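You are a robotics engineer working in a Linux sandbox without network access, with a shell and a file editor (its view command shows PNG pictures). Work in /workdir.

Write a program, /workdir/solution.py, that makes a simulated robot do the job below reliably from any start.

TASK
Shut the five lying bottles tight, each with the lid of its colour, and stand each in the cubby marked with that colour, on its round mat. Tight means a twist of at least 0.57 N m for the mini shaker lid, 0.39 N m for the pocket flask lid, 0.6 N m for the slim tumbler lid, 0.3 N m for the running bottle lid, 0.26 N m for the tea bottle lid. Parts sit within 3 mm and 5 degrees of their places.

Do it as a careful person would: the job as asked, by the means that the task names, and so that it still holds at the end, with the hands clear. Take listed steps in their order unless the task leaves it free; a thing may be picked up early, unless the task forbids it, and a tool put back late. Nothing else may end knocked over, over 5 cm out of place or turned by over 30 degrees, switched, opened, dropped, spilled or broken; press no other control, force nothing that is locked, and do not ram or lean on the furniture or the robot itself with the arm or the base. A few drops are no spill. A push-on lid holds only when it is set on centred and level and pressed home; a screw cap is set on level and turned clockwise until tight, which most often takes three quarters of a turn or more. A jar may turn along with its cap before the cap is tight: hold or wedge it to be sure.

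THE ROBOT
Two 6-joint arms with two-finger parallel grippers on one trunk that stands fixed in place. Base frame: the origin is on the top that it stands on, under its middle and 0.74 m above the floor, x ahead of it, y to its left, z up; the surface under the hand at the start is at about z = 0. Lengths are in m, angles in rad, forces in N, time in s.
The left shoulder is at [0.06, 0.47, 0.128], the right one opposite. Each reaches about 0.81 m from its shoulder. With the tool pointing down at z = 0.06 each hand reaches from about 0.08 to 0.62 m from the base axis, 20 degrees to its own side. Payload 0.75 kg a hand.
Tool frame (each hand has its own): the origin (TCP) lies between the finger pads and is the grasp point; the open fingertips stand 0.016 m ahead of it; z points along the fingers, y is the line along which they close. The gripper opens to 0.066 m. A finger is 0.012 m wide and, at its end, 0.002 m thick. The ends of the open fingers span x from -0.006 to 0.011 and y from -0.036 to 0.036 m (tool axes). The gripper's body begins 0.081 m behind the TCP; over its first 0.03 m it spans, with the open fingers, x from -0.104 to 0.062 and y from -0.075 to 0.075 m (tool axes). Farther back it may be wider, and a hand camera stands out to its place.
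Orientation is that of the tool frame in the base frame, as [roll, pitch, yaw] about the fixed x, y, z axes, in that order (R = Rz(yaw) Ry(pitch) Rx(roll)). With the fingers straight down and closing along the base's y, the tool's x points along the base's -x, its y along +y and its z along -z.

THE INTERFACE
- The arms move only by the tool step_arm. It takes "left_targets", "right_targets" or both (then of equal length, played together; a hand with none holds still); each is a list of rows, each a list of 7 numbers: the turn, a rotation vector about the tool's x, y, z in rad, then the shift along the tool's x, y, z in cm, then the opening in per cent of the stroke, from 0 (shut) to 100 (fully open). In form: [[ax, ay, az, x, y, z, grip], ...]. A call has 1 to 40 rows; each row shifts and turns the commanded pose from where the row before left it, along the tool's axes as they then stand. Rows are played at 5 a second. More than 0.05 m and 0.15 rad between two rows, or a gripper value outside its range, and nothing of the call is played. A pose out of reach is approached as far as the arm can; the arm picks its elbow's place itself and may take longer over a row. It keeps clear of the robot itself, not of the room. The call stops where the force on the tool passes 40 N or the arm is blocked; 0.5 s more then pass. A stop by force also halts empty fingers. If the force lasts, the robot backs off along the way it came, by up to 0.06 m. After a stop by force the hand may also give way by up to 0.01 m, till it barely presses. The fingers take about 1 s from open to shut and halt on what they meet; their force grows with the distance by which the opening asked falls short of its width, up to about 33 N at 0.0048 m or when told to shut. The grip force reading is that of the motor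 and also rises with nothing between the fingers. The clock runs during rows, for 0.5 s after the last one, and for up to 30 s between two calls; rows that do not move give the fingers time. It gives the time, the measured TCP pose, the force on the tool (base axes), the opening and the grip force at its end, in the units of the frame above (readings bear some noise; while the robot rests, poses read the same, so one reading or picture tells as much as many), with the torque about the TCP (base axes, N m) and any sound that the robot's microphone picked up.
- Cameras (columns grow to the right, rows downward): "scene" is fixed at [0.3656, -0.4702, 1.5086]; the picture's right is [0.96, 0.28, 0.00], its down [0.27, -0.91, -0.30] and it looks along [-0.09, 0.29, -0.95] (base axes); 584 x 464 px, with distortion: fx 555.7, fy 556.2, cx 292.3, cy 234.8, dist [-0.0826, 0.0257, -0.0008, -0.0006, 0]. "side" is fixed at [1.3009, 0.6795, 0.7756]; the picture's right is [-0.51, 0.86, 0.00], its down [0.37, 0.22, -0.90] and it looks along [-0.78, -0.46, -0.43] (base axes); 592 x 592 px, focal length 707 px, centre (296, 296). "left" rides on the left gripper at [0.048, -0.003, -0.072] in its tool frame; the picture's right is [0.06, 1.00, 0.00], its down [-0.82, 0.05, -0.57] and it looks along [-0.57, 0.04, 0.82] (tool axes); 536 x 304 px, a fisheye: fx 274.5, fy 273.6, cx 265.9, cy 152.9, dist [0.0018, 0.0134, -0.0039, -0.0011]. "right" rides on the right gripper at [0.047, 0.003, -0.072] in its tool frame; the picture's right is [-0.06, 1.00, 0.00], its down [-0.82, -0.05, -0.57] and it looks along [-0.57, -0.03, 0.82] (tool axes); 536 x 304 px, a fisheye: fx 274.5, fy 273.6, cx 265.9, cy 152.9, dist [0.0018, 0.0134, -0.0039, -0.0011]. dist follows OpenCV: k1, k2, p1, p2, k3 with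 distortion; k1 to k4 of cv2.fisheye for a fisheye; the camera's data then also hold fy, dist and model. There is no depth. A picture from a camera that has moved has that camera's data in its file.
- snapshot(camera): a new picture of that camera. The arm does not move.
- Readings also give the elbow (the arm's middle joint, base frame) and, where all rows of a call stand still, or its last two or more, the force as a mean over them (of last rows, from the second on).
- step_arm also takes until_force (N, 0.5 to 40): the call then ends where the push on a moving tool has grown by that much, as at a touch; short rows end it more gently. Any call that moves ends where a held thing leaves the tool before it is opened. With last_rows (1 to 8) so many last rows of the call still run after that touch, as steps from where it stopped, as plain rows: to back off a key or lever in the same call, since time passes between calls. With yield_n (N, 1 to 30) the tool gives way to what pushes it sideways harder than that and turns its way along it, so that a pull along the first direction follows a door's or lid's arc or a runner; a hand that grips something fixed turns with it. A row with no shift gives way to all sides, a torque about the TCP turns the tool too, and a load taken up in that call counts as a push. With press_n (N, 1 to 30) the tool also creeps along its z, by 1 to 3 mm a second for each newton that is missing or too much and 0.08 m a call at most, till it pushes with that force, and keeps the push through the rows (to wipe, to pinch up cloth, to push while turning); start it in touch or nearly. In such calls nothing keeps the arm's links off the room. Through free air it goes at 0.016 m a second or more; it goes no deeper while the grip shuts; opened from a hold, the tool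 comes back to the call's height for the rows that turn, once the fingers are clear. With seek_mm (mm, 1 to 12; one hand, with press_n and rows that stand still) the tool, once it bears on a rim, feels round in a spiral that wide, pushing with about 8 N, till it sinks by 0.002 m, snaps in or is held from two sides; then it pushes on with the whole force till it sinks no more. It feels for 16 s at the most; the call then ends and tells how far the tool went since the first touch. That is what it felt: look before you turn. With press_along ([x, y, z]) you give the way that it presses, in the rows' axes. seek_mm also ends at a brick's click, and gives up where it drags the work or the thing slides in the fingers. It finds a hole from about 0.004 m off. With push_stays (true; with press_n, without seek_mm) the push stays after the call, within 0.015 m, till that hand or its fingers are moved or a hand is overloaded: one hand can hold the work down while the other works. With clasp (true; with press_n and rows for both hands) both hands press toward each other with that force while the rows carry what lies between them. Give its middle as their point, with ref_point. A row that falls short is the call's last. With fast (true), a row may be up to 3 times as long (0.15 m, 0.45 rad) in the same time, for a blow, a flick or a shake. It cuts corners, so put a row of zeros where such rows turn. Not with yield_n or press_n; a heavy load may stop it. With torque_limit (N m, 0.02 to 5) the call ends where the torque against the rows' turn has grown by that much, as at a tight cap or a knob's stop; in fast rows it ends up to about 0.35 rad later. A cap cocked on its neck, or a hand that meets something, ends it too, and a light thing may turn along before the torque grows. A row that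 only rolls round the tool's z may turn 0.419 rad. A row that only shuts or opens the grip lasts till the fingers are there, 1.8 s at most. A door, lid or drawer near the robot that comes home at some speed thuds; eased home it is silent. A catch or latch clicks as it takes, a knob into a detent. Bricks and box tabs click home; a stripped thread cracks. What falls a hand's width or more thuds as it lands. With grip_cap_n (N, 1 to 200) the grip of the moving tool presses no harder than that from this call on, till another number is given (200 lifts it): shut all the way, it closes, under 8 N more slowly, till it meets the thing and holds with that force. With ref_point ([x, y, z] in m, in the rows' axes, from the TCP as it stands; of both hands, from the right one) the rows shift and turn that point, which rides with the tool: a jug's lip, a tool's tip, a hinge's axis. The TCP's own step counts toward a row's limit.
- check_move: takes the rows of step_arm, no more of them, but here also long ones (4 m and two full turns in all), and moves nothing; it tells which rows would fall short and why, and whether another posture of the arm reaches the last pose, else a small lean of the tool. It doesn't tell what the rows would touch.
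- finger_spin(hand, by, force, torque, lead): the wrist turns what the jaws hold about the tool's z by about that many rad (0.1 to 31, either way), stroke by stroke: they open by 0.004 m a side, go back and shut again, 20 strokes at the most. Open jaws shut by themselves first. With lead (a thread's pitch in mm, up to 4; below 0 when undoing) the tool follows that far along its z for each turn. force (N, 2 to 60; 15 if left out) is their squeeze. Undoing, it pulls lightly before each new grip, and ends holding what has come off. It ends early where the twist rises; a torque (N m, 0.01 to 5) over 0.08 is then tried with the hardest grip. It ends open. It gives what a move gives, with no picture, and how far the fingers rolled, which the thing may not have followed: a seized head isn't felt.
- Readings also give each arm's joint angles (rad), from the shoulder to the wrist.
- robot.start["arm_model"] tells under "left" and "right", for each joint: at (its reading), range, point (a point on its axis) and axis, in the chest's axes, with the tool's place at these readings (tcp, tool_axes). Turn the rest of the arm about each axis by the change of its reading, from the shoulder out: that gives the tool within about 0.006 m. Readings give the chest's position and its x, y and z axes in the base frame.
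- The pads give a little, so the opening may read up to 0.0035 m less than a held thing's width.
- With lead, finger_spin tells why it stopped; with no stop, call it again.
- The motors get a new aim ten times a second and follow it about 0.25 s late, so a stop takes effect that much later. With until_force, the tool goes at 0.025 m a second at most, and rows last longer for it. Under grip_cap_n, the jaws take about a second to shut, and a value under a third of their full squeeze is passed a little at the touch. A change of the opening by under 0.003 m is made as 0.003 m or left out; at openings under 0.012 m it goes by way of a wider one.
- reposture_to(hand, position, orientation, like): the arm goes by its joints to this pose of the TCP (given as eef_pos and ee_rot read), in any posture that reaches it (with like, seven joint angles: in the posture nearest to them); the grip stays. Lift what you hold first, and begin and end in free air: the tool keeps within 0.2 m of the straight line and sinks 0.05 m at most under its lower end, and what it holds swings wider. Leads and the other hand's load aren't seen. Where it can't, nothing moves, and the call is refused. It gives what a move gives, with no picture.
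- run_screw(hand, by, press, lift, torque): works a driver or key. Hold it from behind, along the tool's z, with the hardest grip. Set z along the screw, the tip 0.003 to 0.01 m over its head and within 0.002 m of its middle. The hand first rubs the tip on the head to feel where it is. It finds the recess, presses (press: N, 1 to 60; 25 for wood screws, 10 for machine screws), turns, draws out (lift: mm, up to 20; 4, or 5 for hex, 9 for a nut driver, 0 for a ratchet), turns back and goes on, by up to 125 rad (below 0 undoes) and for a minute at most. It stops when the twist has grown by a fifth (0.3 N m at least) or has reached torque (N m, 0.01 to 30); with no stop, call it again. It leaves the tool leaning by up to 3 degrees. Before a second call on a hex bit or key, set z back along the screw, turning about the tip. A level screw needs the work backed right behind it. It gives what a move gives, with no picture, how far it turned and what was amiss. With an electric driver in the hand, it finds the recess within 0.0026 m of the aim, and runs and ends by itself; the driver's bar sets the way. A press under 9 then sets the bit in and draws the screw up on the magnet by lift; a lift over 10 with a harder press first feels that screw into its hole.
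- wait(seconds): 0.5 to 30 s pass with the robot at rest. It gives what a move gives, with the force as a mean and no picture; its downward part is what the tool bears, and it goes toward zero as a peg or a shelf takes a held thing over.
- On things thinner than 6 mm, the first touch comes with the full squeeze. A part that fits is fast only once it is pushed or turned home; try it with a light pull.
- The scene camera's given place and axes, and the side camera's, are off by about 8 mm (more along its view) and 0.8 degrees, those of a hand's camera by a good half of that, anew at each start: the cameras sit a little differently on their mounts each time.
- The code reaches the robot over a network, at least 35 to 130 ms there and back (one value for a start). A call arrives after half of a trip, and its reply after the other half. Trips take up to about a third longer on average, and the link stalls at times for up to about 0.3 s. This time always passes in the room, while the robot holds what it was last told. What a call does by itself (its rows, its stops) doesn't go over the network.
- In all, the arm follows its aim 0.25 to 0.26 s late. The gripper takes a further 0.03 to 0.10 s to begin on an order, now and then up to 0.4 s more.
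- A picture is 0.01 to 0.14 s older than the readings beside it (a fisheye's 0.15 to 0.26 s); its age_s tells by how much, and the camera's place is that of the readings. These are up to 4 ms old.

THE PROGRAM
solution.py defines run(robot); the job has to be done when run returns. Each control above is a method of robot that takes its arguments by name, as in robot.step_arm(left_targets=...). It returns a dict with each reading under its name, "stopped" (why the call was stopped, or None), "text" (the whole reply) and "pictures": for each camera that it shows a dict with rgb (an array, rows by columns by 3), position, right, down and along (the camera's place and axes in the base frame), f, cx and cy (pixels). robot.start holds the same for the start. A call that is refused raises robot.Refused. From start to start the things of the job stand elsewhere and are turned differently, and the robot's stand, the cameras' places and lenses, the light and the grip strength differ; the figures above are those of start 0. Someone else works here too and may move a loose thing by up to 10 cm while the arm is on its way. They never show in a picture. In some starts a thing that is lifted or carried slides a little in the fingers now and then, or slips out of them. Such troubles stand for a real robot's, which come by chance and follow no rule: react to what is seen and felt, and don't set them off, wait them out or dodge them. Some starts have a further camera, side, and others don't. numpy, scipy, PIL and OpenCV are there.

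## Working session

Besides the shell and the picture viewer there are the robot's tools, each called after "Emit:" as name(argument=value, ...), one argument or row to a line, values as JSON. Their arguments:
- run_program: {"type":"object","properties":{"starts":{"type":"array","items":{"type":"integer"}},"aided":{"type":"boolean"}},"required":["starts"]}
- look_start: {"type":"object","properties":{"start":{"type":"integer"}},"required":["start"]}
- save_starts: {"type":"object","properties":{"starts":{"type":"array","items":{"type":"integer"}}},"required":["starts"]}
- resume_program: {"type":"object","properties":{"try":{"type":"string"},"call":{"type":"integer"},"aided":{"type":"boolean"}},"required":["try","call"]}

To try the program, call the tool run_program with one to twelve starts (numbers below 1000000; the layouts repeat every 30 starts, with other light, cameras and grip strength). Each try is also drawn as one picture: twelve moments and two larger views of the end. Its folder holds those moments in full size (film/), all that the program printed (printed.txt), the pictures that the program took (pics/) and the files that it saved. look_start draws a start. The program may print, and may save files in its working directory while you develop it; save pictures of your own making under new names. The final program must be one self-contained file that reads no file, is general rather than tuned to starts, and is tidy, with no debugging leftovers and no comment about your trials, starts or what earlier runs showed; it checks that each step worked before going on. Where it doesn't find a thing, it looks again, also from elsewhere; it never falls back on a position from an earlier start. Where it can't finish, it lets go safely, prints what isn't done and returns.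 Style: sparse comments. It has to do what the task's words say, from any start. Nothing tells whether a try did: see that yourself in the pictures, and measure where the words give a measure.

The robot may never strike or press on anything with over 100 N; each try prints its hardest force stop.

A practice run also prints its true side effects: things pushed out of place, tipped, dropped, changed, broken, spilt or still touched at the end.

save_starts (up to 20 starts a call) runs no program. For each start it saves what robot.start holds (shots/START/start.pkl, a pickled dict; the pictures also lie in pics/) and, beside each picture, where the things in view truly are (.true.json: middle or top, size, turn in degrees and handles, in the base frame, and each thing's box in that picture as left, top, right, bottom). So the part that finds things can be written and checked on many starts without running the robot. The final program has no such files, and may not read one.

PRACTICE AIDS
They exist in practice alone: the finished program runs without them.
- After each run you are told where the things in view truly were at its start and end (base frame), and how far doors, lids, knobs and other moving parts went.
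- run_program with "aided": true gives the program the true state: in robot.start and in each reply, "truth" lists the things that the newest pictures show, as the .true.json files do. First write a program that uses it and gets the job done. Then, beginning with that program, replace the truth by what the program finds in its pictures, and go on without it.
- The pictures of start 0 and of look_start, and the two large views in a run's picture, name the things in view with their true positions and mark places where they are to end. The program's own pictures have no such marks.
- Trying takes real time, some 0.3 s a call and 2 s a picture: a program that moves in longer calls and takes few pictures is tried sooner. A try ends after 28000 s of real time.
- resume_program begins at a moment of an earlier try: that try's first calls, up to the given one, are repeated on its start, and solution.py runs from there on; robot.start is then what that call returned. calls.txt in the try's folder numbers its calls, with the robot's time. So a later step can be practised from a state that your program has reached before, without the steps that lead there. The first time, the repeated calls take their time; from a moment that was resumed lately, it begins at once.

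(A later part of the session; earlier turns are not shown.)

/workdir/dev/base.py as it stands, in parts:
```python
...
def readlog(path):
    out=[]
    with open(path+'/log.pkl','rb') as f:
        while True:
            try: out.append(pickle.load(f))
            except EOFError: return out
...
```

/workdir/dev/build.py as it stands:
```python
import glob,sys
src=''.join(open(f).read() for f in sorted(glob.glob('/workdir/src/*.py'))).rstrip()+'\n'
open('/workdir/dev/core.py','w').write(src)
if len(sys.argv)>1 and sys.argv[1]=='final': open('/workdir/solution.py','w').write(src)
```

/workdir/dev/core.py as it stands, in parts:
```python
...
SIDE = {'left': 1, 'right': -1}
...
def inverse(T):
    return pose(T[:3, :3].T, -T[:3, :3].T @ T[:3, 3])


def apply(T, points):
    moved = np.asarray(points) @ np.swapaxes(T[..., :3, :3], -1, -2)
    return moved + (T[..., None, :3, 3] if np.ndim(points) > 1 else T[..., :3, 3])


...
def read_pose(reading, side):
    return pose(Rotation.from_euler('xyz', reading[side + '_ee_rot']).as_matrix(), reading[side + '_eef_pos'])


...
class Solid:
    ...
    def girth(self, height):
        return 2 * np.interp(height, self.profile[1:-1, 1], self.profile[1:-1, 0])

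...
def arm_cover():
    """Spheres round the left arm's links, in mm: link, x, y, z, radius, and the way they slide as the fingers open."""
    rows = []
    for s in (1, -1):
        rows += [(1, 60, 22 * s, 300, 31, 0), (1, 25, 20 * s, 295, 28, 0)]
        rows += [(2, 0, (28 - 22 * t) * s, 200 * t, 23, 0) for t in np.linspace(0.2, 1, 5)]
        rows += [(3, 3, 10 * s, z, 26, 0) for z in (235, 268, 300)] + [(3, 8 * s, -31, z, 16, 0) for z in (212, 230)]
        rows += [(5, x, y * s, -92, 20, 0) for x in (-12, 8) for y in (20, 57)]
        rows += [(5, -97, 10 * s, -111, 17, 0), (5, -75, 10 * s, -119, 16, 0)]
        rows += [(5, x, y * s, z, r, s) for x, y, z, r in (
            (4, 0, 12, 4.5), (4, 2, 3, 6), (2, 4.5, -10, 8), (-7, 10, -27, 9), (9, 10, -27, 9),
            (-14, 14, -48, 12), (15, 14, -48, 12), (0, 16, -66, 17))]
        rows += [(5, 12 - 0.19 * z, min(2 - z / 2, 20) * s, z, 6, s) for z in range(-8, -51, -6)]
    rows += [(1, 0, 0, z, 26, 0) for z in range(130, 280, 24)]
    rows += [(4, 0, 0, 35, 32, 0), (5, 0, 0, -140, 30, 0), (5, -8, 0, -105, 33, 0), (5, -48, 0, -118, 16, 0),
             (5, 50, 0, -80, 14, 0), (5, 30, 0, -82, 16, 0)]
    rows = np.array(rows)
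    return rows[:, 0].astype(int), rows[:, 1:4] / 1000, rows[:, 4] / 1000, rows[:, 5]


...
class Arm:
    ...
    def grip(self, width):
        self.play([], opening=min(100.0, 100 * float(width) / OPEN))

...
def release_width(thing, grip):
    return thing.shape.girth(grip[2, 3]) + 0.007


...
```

View /workdir/pics/m.png

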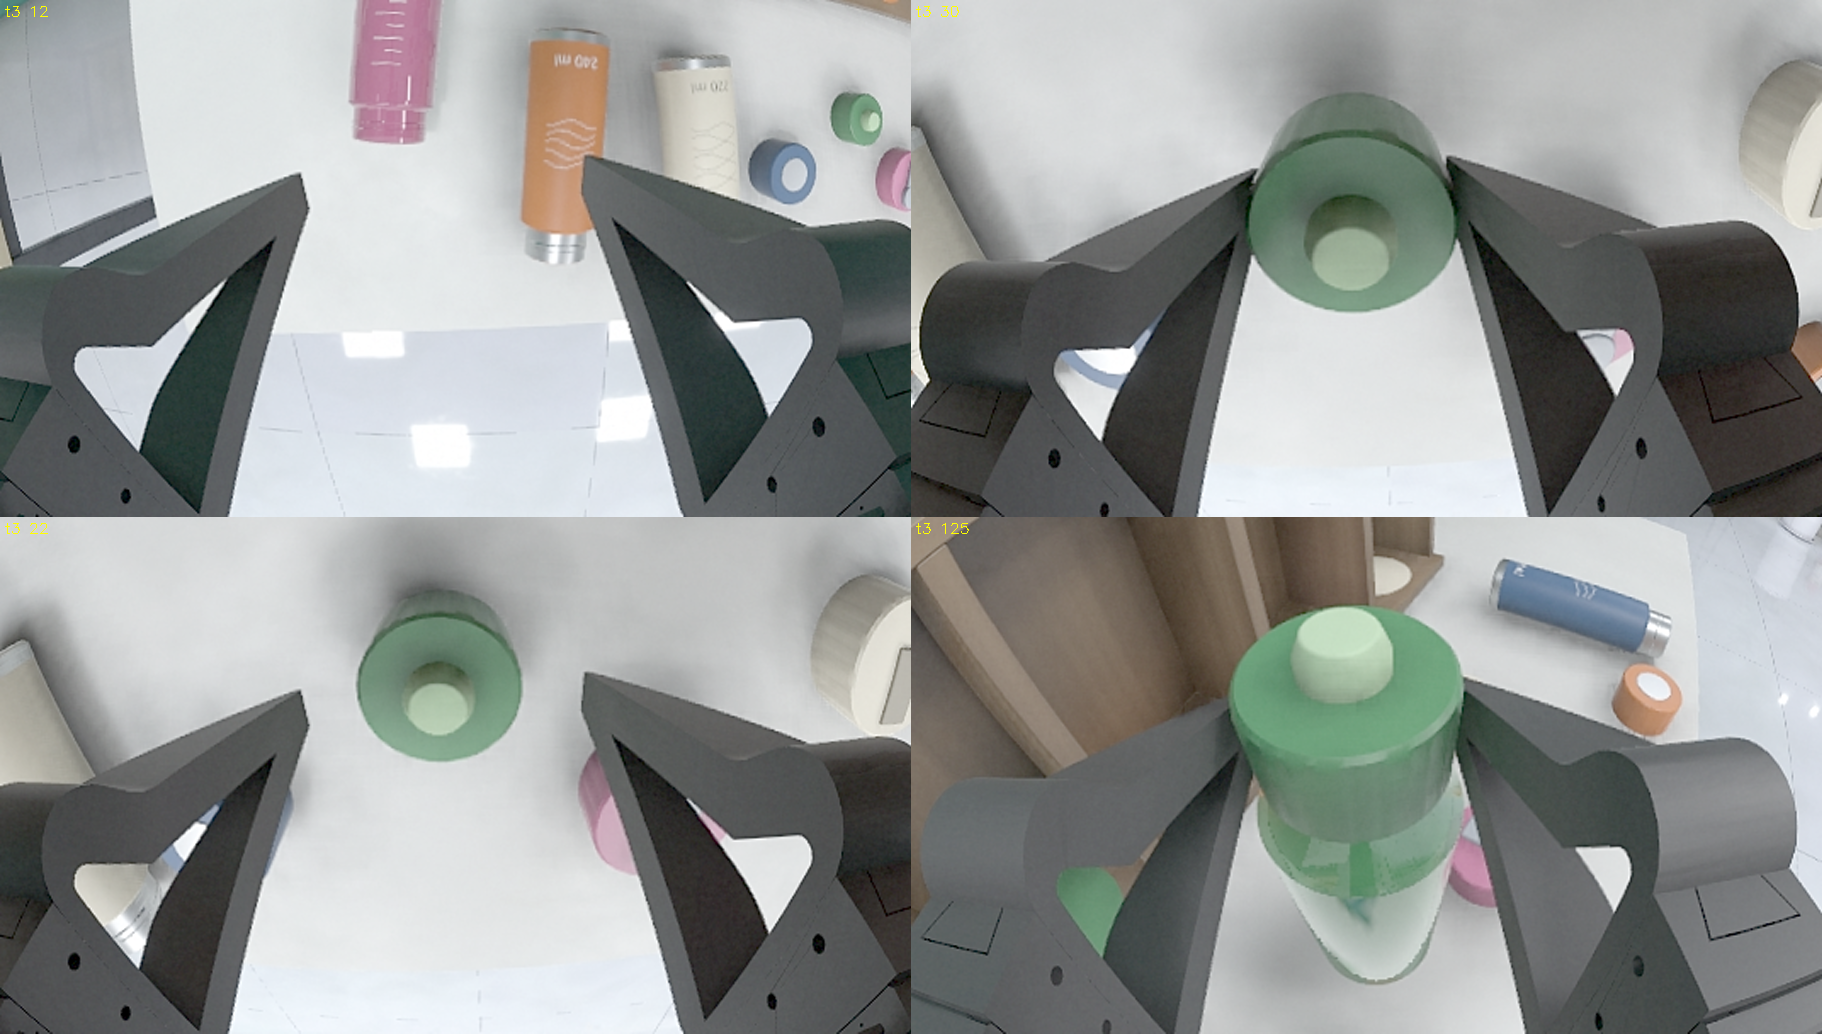

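```bash
cd /workdir && python3 - <<'E'
def sub(p,a,b):
    s=open(p).read(); assert s.count(a)==1,(p,a,s.count(a)); open(p,'w').write(s.replace(a,b))
sub('src/40_motion.py','''(5, 12 - 0.19 * z, min(2 - z / 2, 20) * s, z, 6, s) for z in range(-8, -51, -6)]''','''(5, min(14 - z / 3, 27), min(1.3 - 0.47 * z, 19) * s, z, 6, s) for z in range(-14, -51, -6)]''')
sub('src/40_motion.py','''(-14, 14, -48, 12), (15, 14, -48, 12)''','''(-14, 13, -48, 12), (12, 13, -48, 12)''')
sub('src/55_plans.py','girth(grip[2, 3]) + 0.007','girth(grip[2, 3]) + 0.006')
E
python3 dev/build.py; cd dev; cat > dist.py <<'E'
"""disturbances by the truth: untouched things that move, held things that slide"""
from core import *
from base import readlog
import sys,glob
np.set_printoptions(precision=0,suppress=True)
for run in sorted(glob.glob('/workdir/runs/%s*'%sys.argv[1])):
    last={}; near={}; held={}; out=[]
    for n,k,kw,res in readlog(run):
        if 'left_eef_pos' in res:
            r=res
            for name,c in last.items():
                for h in SIDE:
                    if np.linalg.norm(np.array(r[h+'_eef_pos'])-c)<.1 and r[h+'_gripper_force']>8: near[name]=True
            for h in SIDE:
                if r[h+'_gripper_force']<8: held={k:v for k,v in held.items() if k[0]!=h}
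        for t in res.get('truth',[]):
            c=np.array(t['centre']); name=t['name']
            if name in last and np.linalg.norm(c-last[name])>.004 and not near.get(name): out.append('%d MOVED %s %s'%(n,name,(c-last[name])*1000))
            last[name]=c; near[name]=False
            for h in SIDE:
                p=apply(inverse(read_pose(r,h)),c)
                if r[h+'_gripper_force']>8 and np.linalg.norm(p)<.1 and abs(p[1])<.02:
                    near[name]=True
                    if (h,name) in held and np.linalg.norm(p-held[h,name])>.008: out.append('%d slide %s %s'%(n,name,(p-held[h,name])*1000))
                    held[h,name]=p
    print(run[14:],'; '.join(out))
E
OMP_NUM_THREADS=1 python3 dist.py 021;  OMP_NUM_THREADS=1 python3 dist.py 018; tail -12 ../runs/021_start10/rep.txt | cut -c1-100
```

```text
021_start10 50 slide pocket flask [ 5. -7.  5.]; 60 slide pocket flask lid [ 12.   2. -39.]; 72 slide pocket flask lid [13.  1.  1.]; 77 slide pocket flask lid [ 8. -2. -1.]; 82 slide pocket flask [ 9.  3. -2.]; 91 slide pocket flask [ 9.  2. -2.]; 91 slide pocket flask lid [ 8. -2.  0.]; 175 slide mini shaker lid [ 11.  -7. -41.]; 180 slide mini shaker lid [13.  0.  3.]; 186 slide mini shaker [ 7.  5. -2.]; 194 slide mini shaker [ 9.  5. -3.]; 199 slide mini shaker [ 9.  7. -2.]; 313 slide tea bottle [6. 5. 3.]; 323 slide tea bottle lid [  6.  -0. -44.]; 328 slide tea bottle lid [14.  0.  2.]; 332 slide tea bottle [10.  7. -2.]; 336 slide tea bottle [ 9.  7. -2.]; 341 slide tea bottle [ 4.  7. -1.]; 434 slide running bottle [ 4. -7.  5.]; 448 slide running bottle lid [  5.   2. -41.]; 455 slide running bottle lid [14.  2.  1.]; 462 slide running bottle [ 9.  1. -2.]; 466 slide running bottle [ 8.  0. -2.]; 466 slide running bottle lid [ 8. -4.  0.];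 473 slide running bottle [10.  2. -2.]; 560 slide slim tumbler lid [  9.  -5. -42.]; 570 slide slim tumbler [  0.  -2. -13.]; 570 slide slim tumbler lid [12. -1.  2.]; 578 slide slim tumbler [ 8.  5. -2.]; 582 slide slim tumbler [ 8.  5. -3.]; 586 slide slim tumbler [ 5.  8. -2.]
021_start3 59 slide running bottle lid [ 11.   1. -41.]; 62 slide running bottle lid [13. -0.  3.]; 72 slide running bottle lid [10. -0.  2.]; 164 slide slim tumbler [-3. -2. 22.]; 192 slide pocket flask lid [  2.  -4. -44.]; 205 slide pocket flask lid [16.  2.  3.]; 316 slide tea bottle lid [  7.  -2. -41.]; 318 slide tea bottle lid [9. 0. 2.]; 326 slide tea bottle [ 0. -1. -8.]; 326 slide tea bottle lid [13.  1.  3.]; 330 slide tea bottle [20.  1. -3.]; 330 slide tea bottle lid [14.  5. -1.]; 335 slide tea bottle [16.  2. -2.]; 335 slide tea bottle lid [14.  5. -1.]; 346 slide tea bottle [14.  4. -2.]; 346 slide tea bottle lid [13.  7. -1.]; 438 slide slim tumbler lid [ 15.   2. -37.]; 444 slide slim tumbler [ -1.  -0. -14.]; 444 slide slim tumbler lid [14.  0.  2.]; 449 slide slim tumbler [19.  2. -2.]; 449 slide slim tumbler lid [14.  4.  0.]; 454 slide slim tumbler [18.  3. -2.]; 454 slide slim tumbler lid [13.  5. -1.]; 459 slide slim tumbler [18.  4. -2.]; 459 slide slim tumbler lid [13.  7.  0.]; 555 slide mini shaker [4. 5. 5.]; 567 slide mini shaker lid [  5.  -4. -44.]; 569 slide mini shaker lid [14.  1.  1.]; 571 slide mini shaker lid [-11.   1.  -1.]; 575 slide mini shaker [  2.  -1. -11.]; 575 slide mini shaker lid [11. -2. -0.]; 577 slide mini shaker lid [-13.   0.   0.]; 578 slide mini shaker [1. 1. 9.]; 580 slide mini shaker [  0.  -1. -15.]; 580 slide mini shaker lid [19.  0.  1.]; 589 slide mini shaker [20.  1. -3.]; 589 slide mini shaker lid [14.  5.  0.]; 596 slide mini shaker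 [15.  2. -2.]; 596 slide mini shaker lid [13.  4. -0.]; 603 slide mini shaker [16.  4. -1.]; 603 slide mini shaker lid [13.  7. -0.]; 628 slide mini shaker [-4.  4. -6.]; 628 slide mini shaker lid [-3.  4. -6.]
021_start5 47 slide pocket flask [-1. 11. -3.]; 61 slide pocket flask lid [ 14.  -1. -42.]; 66 slide pocket flask lid [14. -0.  3.]; 71 slide pocket flask [-11.   8.  -2.]; 76 slide pocket flask [-11.   9.  -2.]; 80 slide pocket flask [-10.   7.  -2.]; 161 slide running bottle [-1.  9. -4.]; 174 slide running bottle lid [  9.  -2. -38.]; 187 slide running bottle lid [ 9.  3. -1.]; 193 slide running bottle [-9.  8. -3.]; 200 slide running bottle [-8.  8. -2.]; 204 slide running bottle [-10.   7.  -2.]; 282 slide mini shaker [5. 7. 3.]; 294 slide mini shaker lid [  4.  -2. -44.]; 296 slide mini shaker lid [18. -0.  5.]; 297 slide mini shaker lid [-20.  -0.  -4.]; 298 slide mini shaker [ 1.  3. 11.]; 298 slide mini shaker lid [9. 0. 1.]; 306 slide mini shaker [ 1.  1. -9.]; 306 slide mini shaker lid [ 9. -2.  1.]; 308 slide mini shaker [ 1.  3. -8.]; 316 slide mini shaker [-19.  -9.  -2.]; 316 slide mini shaker lid [-11.  -9.   1.]; 325 slide mini shaker [-17. -10.  -2.]; 325 slide mini shaker lid [-9. -9.  0.]; 332 slide mini shaker [-15. -12.  -2.]; 332 slide mini shaker lid [ -8. -11.   1.]; 404 slide tea bottle [5. 9. 5.]; 416 slide tea bottle lid [  9.   0. -40.]; 427 slide tea bottle lid [13. -2.  1.]; 432 slide tea bottle [-11. -12.  -3.]; 432 slide tea bottle lid [-12.  -9.  -1.]; 436 slide tea bottle [-15.  -9.  -3.]; 436 slide tea bottle lid [-12.  -9.   0.]; 441 slide tea bottle [-17. -11.  -1.]; 441 slide tea bottle lid [-10.  -8.   1.]; 512 slide slim tumbler lid [ 8. -7. -1.]; 525 slide slim tumbler [6. 9. 1.]; 539 slide slim tumbler lid [ 12.  -2. -41.];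 551 slide slim tumbler [ 0.  1. -9.]; 551 slide slim tumbler lid [ 9. -1.  1.]; 556 slide slim tumbler [-18.  -9.  -1.]; 556 slide slim tumbler lid [-11.  -7.   1.]; 560 slide slim tumbler [-16.  -9.  -2.]; 560 slide slim tumbler lid [-11.  -7.   0.]; 564 slide slim tumbler [-15. -11.  -2.]; 564 slide slim tumbler lid [-10.  -9.  -1.]
021_start7 48 slide pocket flask [ -8.  18. -10.]; 62 slide pocket flask lid [  8.   8. -40.]; 64 slide pocket flask lid [ 8. -0.  2.]; 67 slide pocket flask lid [12. -1.  2.]; 71 slide pocket flask [ -3. -14.  -3.]; 71 slide pocket flask lid [-10.  -1.  -1.]; 75 slide pocket flask [ -4. -15.  -1.]; 75 slide pocket flask lid [-11.  -1.   1.]; 81 slide pocket flask [ -4. -15.  -2.]; 81 slide pocket flask lid [-10.  -3.   0.]; 118 slide pocket flask [-3. -2.  7.]; 118 slide pocket flask lid [-3. -7.  9.]; 164 slide running bottle [ -3.  19. -10.]; 178 slide running bottle lid [ 14.  11. -37.]; 183 slide running bottle lid [9. 0. 2.]; 192 slide running bottle [ -3. -15.  -2.]; 192 slide running bottle lid [-11.  -2.  -1.]; 198 slide running bottle [ -2. -16.  -3.]; 198 slide running bottle lid [-10.  -2.  -0.]; 202 slide running bottle [ -2. -14.  -2.]; 202 slide running bottle lid [-11.  -3.  -0.]; 234 slide running bottle [-6. -6.  6.]; 234 slide running bottle lid [-6. -7.  7.]; 296 slide slim tumbler [-12. -11. -17.]; 320 slide slim tumbler [ -1.   2. -13.]; 320 slide slim tumbler lid [13.  0.  2.]; 328 slide slim tumbler [ -8. -16.  -2.]; 328 slide slim tumbler lid [-1. -9.  0.]; 332 slide slim tumbler [ -8. -17.  -1.]; 332 slide slim tumbler lid [-1. -9.  1.]; 337 slide slim tumbler [ -4. -16.  -2.]; 337 slide slim tumbler lid [ 0. -9.  0.]; 370 slide slim tumbler [-6.  3.  6.]; 370 slide slim tumbler lid [-6.  5.  8.]; 443 slide tea bottle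 [-14. -14. -20.]; 469 slide tea bottle lid [11.  1.  2.]; 476 slide tea bottle [ -9. -17.  -2.]; 476 slide tea bottle lid [ 0. -9.  1.]; 480 slide tea bottle [ -8. -17.  -2.]; 480 slide tea bottle lid [-1. -9.  0.]; 485 slide tea bottle [ -6. -18.  -2.]; 485 slide tea bottle lid [-0. -9. -1.]; 516 slide tea bottle [ -1. -13.   1.]; 516 slide tea bottle lid [ -2. -17.   1.]; 581 slide mini shaker [ -1.   1. -11.]; 586 slide mini shaker [ -7. -16.  -2.]; 586 slide mini shaker lid [-0. -8.  0.]; 590 slide mini shaker [ -8. -15.  -2.]; 590 slide mini shaker lid [ 0. -8.  0.]; 598 slide mini shaker [ -3. -15.  -2.]; 624 slide mini shaker lid [-1. 10.  5.]
021_start8 31 slide slim tumbler lid [ 0. -2. 23.]; 47 slide tea bottle [-9. -5. -2.]; 59 slide tea bottle lid [  6.   1. -42.]; 61 slide tea bottle lid [10.  0.  0.]; 66 slide tea bottle lid [12. -2.  2.]; 73 slide tea bottle [-18.  -9.  -3.]; 73 slide tea bottle lid [-11.  -8.   0.]; 82 slide tea bottle [-17.  -9.  -2.]; 82 slide tea bottle lid [-11.  -9.  -0.]; 86 slide tea bottle [-16. -11.  -2.]; 86 slide tea bottle lid [ -9. -10.  -0.]
021_start9 45 slide mini shaker [ -3. -16. -11.]; 62 slide mini shaker lid [ 17.  -1. -40.]; 64 slide mini shaker [-0. -3. -9.]; 64 slide mini shaker lid [10.  0.  4.]; 71 slide mini shaker [-6. 13. -2.]; 71 slide mini shaker lid [-11.   3.   0.]; 78 slide mini shaker [-6. 13. -2.]; 78 slide mini shaker lid [-10.   3.  -0.]; 83 slide mini shaker [-5. 11. -1.]; 83 slide mini shaker lid [-11.   1.  -0.]; 114 slide mini shaker lid [ 2. -9. -2.]; 180 slide tea bottle [ -4. -16. -10.]; 194 slide tea bottle lid [ 20.  -2. -38.]; 214 slide tea bottle [-4. 13. -2.]; 214 slide tea bottle lid [-11.   3.   0.]; 221 slide tea bottle [-5. 13. -3.]; 221 slide tea bottle lid [-10.   3.  -1.]; 229 slide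 tea bottle [-9. 12. -2.]; 229 slide tea bottle lid [-11.   2.  -1.]; 255 slide tea bottle [ 5. -9. -1.]; 255 slide tea bottle lid [  5. -12.  -0.]; 339 slide slim tumbler [ -4. -15. -10.]; 350 slide slim tumbler lid [ 19.  -1. -40.]; 355 slide slim tumbler [ -0.   1. -10.]; 355 slide slim tumbler lid [9. 1. 3.]; 364 slide slim tumbler [-7. 12. -2.]; 364 slide slim tumbler lid [-11.   3.  -0.]; 368 slide slim tumbler [-6. 12. -3.]; 368 slide slim tumbler lid [-11.   3.  -1.]; 372 slide slim tumbler [-7. 11. -2.]; 372 slide slim tumbler lid [-10.   2.  -1.]; 410 slide slim tumbler [ 7. -8. -7.]; 410 slide slim tumbler lid [  7. -13. -10.]; 468 slide running bottle lid [3. 8. 4.]; 469 slide running bottle lid [ 2. -7.  8.]; 507 slide running bottle [11. -2.  7.]; 508 slide running bottle [  3. -20.   2.]; 538 slide running bottle [14. -9. -4.]; 542 slide running bottle [ 12. -10.  -1.]; 546 slide running bottle [ 13. -10.  -2.]; 554 MOVED running bottle lid [ 0. -4.  0.]; 573 slide running bottle lid [ 3. -8.  5.]; 649 slide pocket flask [ 17. -15.  10.]; 663 slide pocket flask lid [ 11.  -2. -41.]; 676 slide pocket flask lid [15. -0.  3.]; 681 slide pocket flask [ 15. -12.  -3.]; 681 slide pocket flask lid [ 6. -7.  0.]; 686 slide pocket flask [ 14. -13.  -1.]; 686 slide pocket flask lid [ 6. -7. -0.]; 693 slide pocket flask [ 12. -11.  -1.]; 693 slide pocket flask lid [ 6. -6. -0.]
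018_start1 49 slide mini shaker [13. 19. 14.]; 71 slide mini shaker lid [ 9. -0. -2.]; 72 slide mini shaker [ 2. -2. -9.]; 72 slide mini shaker lid [ 9. -1.  3.]; 73 slide mini shaker [ 9. -2. -0.]; 79 slide mini shaker [ 4.  9. -2.]; 85 slide mini shaker [ 3.  9. -2.]; 89 slide mini shaker [ 1.  9. -2.]; 141 slide slim tumbler lid [ 1.  0. 23.]; 155 slide tea bottle [16. 20. 10.]; 174 slide tea bottle lid [11. -0.  1.]; 176 slide tea bottle [ 8.  0. -2.]; 183 slide tea bottle [ 7.  8. -2.]; 189 slide tea bottle [-7. 12. -1.]; 195 slide tea bottle [-7.  6. -1.]; 202 MOVED tea bottle lid [-1.  4. -1.]; 218 slide tea bottle lid [ 2.  6. -6.]; 233 MOVED tea bottle lid [ 3. -4.  0.]; 272 slide pocket flask lid [-1. -8. -2.]; 283 slide pocket flask [ 11. -11.   6.]; 298 slide pocket flask lid [ 13.  -6. -40.]; 310 slide pocket flask lid [11. -1.  1.]; 316 slide pocket flask [-14.  19.  -2.]; 316 slide pocket flask lid [-2.  9. -1.]; 320 slide pocket flask [-15.  18.  -1.]; 320 slide pocket flask lid [-2. 10. -0.]; 325 slide pocket flask [-17.  16.  -2.]; 325 slide pocket flask lid [-5.  9.  0.]; 359 slide pocket flask [ 9.  0. -7.]; 359 slide pocket flask lid [  7.   4. -11.]; 406 slide slim tumbler [14. 20.  9.]; 416 slide slim tumbler lid [  7.  -4. -43.]; 429 slide slim tumbler [ -1.   2. -13.]; 429 slide slim tumbler lid [12.  1. -1.]; 436 slide slim tumbler [ 2.  9. -3.]; 443 slide slim tumbler [ 5.  8. -3.]; 448 slide slim tumbler [-2.  8. -2.]; 473 slide slim tumbler [ 5. -6. -4.]; 473 slide slim tumbler lid [ 5. -8. -6.]; 537 slide running bottle lid [-7. -4. -8.]; 573 slide running bottle [ 10. -14.   7.]; 584 slide running bottle lid [  8.  -0. -43.]; 586 slide running bottle lid [-14.  -8.  -3.]; 587 slide running bottle lid [ 9. -0.  2.]; 597 slide running bottle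 lid [11.  2.  1.]; 599 slide running bottle lid [8. 0. 2.]; 603 slide running bottle lid [-2.  9. -2.]; 609 slide running bottle [ 2. 16. -3.]; 609 slide running bottle lid [-2. 10.  0.]; 615 slide running bottle [ 5. 20. -1.]; 615 slide running bottle lid [-2.  9. -0.]; 619 slide running bottle [-6. 16. -2.]; 619 slide running bottle lid [-3.  8.  1.]; 640 slide running bottle lid [ 4.  7. -6.]
018_start2 48 slide pocket flask [-12.  13. -13.]; 67 slide pocket flask lid [12.  0.  1.]; 68 slide pocket flask lid [ 2. -9. -1.]; 74 slide pocket flask [18. -1. -2.]; 74 slide pocket flask lid [14. -7. -0.]; 78 slide pocket flask [18. -2. -3.]; 78 slide pocket flask lid [14. -6.  0.]; 83 slide pocket flask [17. -0. -2.]; 83 slide pocket flask lid [14. -6. -0.]; 110 slide pocket flask lid [-2. -1.  8.]; 159 slide slim tumbler lid [  8.   7. -40.]; 172 slide slim tumbler [ -1.   3. -12.]; 172 slide slim tumbler lid [13. -1.  1.]; 173 slide slim tumbler [ 2. -1. -9.]; 173 slide slim tumbler lid [ 8. -3.  3.]; 174 slide slim tumbler [-10. -11.   0.]; 180 slide slim tumbler [ -4. -12.  -1.]; 184 slide slim tumbler [ -3. -12.  -2.]; 192 slide slim tumbler [  1. -12.  -1.]; 227 slide slim tumbler [-8.  3. 10.]; 227 slide slim tumbler lid [-7.  6. 13.]; 284 slide pocket flask [-5.  5.  8.]; 284 slide pocket flask lid [-8.  6.  2.]; 288 slide pocket flask lid [ 3. -2. 11.]; 299 MOVED pocket flask lid [4. 3. 0.]; 364 slide tea bottle lid [  7.   5. -43.]; 370 slide tea bottle lid [12. -0.  3.]; 371 slide tea bottle [-9. -8. -3.]; 377 slide tea bottle [ -3. -14.  -1.]; 383 slide tea bottle [ -4. -13.  -3.]; 387 slide tea bottle [ 4. -9. -1.]
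018_start4 62 slide pocket flask lid [ 11.  -1. -40.]; 70 slide pocket flask lid [9. 2. 2.]; 72 slide pocket flask [-2. -9. -1.]; 74 slide pocket flask [ -9.   1. -18.]; 74 slide pocket flask lid [ 6. -1. 44.]; 81 MOVED slim tumbler [  3. -30.   0.]; 81 MOVED tea bottle [ 0. -6.  0.]; 81 MOVED slim tumbler lid [2. 7. 0.]; 81 MOVED running bottle lid [13. 28.  0.]; 148 slide pocket flask lid [ 1. -1. -8.]; 243 slide mini shaker [-6. -8. -3.]; 257 slide mini shaker lid [ 13.  11. -42.]; 266 slide mini shaker [  0.  -3. -11.]; 266 slide mini shaker lid [ 9. -1.  4.]; 430 slide running bottle lid [  1.   8. -41.]; 433 slide running bottle lid [9. 1. 0.]; 438 slide running bottle lid [13.  1.  3.]; 439 slide running bottle [ -1. -12.   1.]; 440 slide running bottle lid [ 8. -1. -1.]; 466 slide running bottle [ 19. -14.   0.]; 466 slide running bottle lid [ 5. -7. -1.]; 472 slide running bottle [ 18. -12.  -3.]; 477 slide running bottle [ 19. -12.  -3.]; 481 slide running bottle [19. -8. -2.]; 481 slide running bottle lid [ 6. -7.  0.]
018_start6 30 slide mini shaker lid [-8.  5.  2.]; 56 slide mini shaker lid [ 13. -22. -33.]; 58 slide mini shaker [-2.  2. -8.]; 58 slide mini shaker lid [ 8.  2. -2.]; 67 slide mini shaker [ 1.  1. -9.]; 67 slide mini shaker lid [10. -0.  2.]; 68 slide mini shaker [  3.   1. -10.]; 68 slide mini shaker lid [ 8. -0.  3.]; 69 slide mini shaker [ 11. -12.  -3.]; 69 slide mini shaker lid [11. -1. -2.]; 77 slide mini shaker [16.  2. -2.]; 77 slide mini shaker lid [12.  5.  0.]; 84 slide mini shaker [14.  1. -2.]; 84 slide mini shaker lid [14.  6. -0.]; 90 slide mini shaker [ 4.  8. -1.]; 146 slide pocket flask [-1. -0. 24.]; 146 slide slim tumbler lid [-1. -0. 24.]; 176 slide tea bottle lid [ 11.  -3. -40.]; 184 slide tea bottle lid [12.  0.  2.];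 185 slide tea bottle [16. -7. -1.]; 185 slide tea bottle lid [14. -2. -1.]; 190 slide tea bottle [20.  3. -2.]; 190 slide tea bottle lid [14.  8. -1.]; 194 slide tea bottle [19.  4. -2.]; 194 slide tea bottle lid [14.  8. -0.]; 201 slide tea bottle [16.  7. -2.]; 201 slide tea bottle lid [13.  9. -0.]; 228 slide tea bottle [-2.  6. -6.]; 228 slide tea bottle lid [-3.  6. -6.]; 332 slide pocket flask lid [10.  1. -1.]; 333 slide pocket flask lid [-1.  8.  1.]; 340 slide pocket flask [-18.   6.  -1.]; 340 slide pocket flask lid [-12.   7.  -0.]; 344 slide pocket flask [-18.   6.  -2.]; 344 slide pocket flask lid [-12.   7.  -0.]; 348 slide pocket flask [-17.  -2.  -2.]; 348 slide pocket flask lid [-12.   1.   0.]; 437 slide slim tumbler lid [ 12. -18. -39.]; 446 slide slim tumbler [  1.  -2. -10.]; 446 slide slim tumbler lid [9. 0. 3.]; 447 slide slim tumbler [13. -8. -2.]; 447 slide slim tumbler lid [13. -2. -2.]; 454 slide slim tumbler [18.  3. -2.]; 454 slide slim tumbler lid [13.  8. -0.]; 460 slide slim tumbler [15.  3. -2.]; 460 slide slim tumbler lid [14.  7.  1.]; 464 slide slim tumbler [ 1.  8. -1.]; 563 slide running bottle lid [ 4. -3. -7.]; 568 slide running bottle lid [-2.  9. -0.]; 572 MOVED tea bottle [-4.  0.  1.]; 572 MOVED tea bottle lid [-7.  1.  0.]; 576 MOVED tea bottle lid [ 6.  2. -1.]; 579 slide running bottle [ 8. -0. -7.]; 585 MOVED running bottle [ 4. -4.  0.]
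682 look right
684 look right rack:139/0
686 look scene
689 look scene
690 look side crS:29/0(1,-0,-0)
692 look left
694 look left
696 look left rack:134/0
699 look right
701 look right
703 look right rack:135/0
705 look scene
```

```bash
cd /workdir && wc -l src/*.py && ls dev runs | head -120
```

```text
  170 src/10_geometry.py
  358 src/20_vision.py
  210 src/30_world.py
  269 src/40_motion.py
  291 src/50_scene.py
  169 src/55_plans.py
  472 src/60_task.py
 1939 total
dev:
__pycache__
aid.py
ba.py
base.py
build.py
cam0.py
carve.py
col.py
core.py
core_019.py
core_old.py
cub.py
d1.py
d2.py
d3.py
dim1.py
dim2.py
dist.py
est.py
est2.py
events.py
ex1.py
ex2.py
ex3.py
fa.py
ff.py
fing.npy
fing.py
fric.py
g.sh
hull.pkl
inch.py
j1.py
jl.py
ke.py
kp.py
mont.py
mz.py
o1.py
o2.py
o3.py
ov.py
p1.py
par.pkl
poses6.pkl
prof.pkl
rd.py
rep.py
show.py
shp.py
sidepics.pkl
sim.py
slip.py
so.py
t1.py
t10.py
t2.py
t3.py
t4.py
t5.py
t6.py
t7.py
t8.py
t9.py
tr.py
vis.py
worst.py
wrap.py
zoom.py

runs:
002_start1
004_start0
005_start6
006_start0
007_start0
008_start0
009_start0
010_start0
011_start6
012_start0
013_start0
014_start0
015_start0
016_start1
016_start13
016_start17
016_start2
016_start20
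016_start26
016_start28
016_start3
016_start39
016_start4
016_start6
016_start9
017_start0
018_start1
018_start2
018_start4
018_start6
019_start2
020_start1
021_start10
021_start3
021_start5
021_start7
021_start8
021_start9
```

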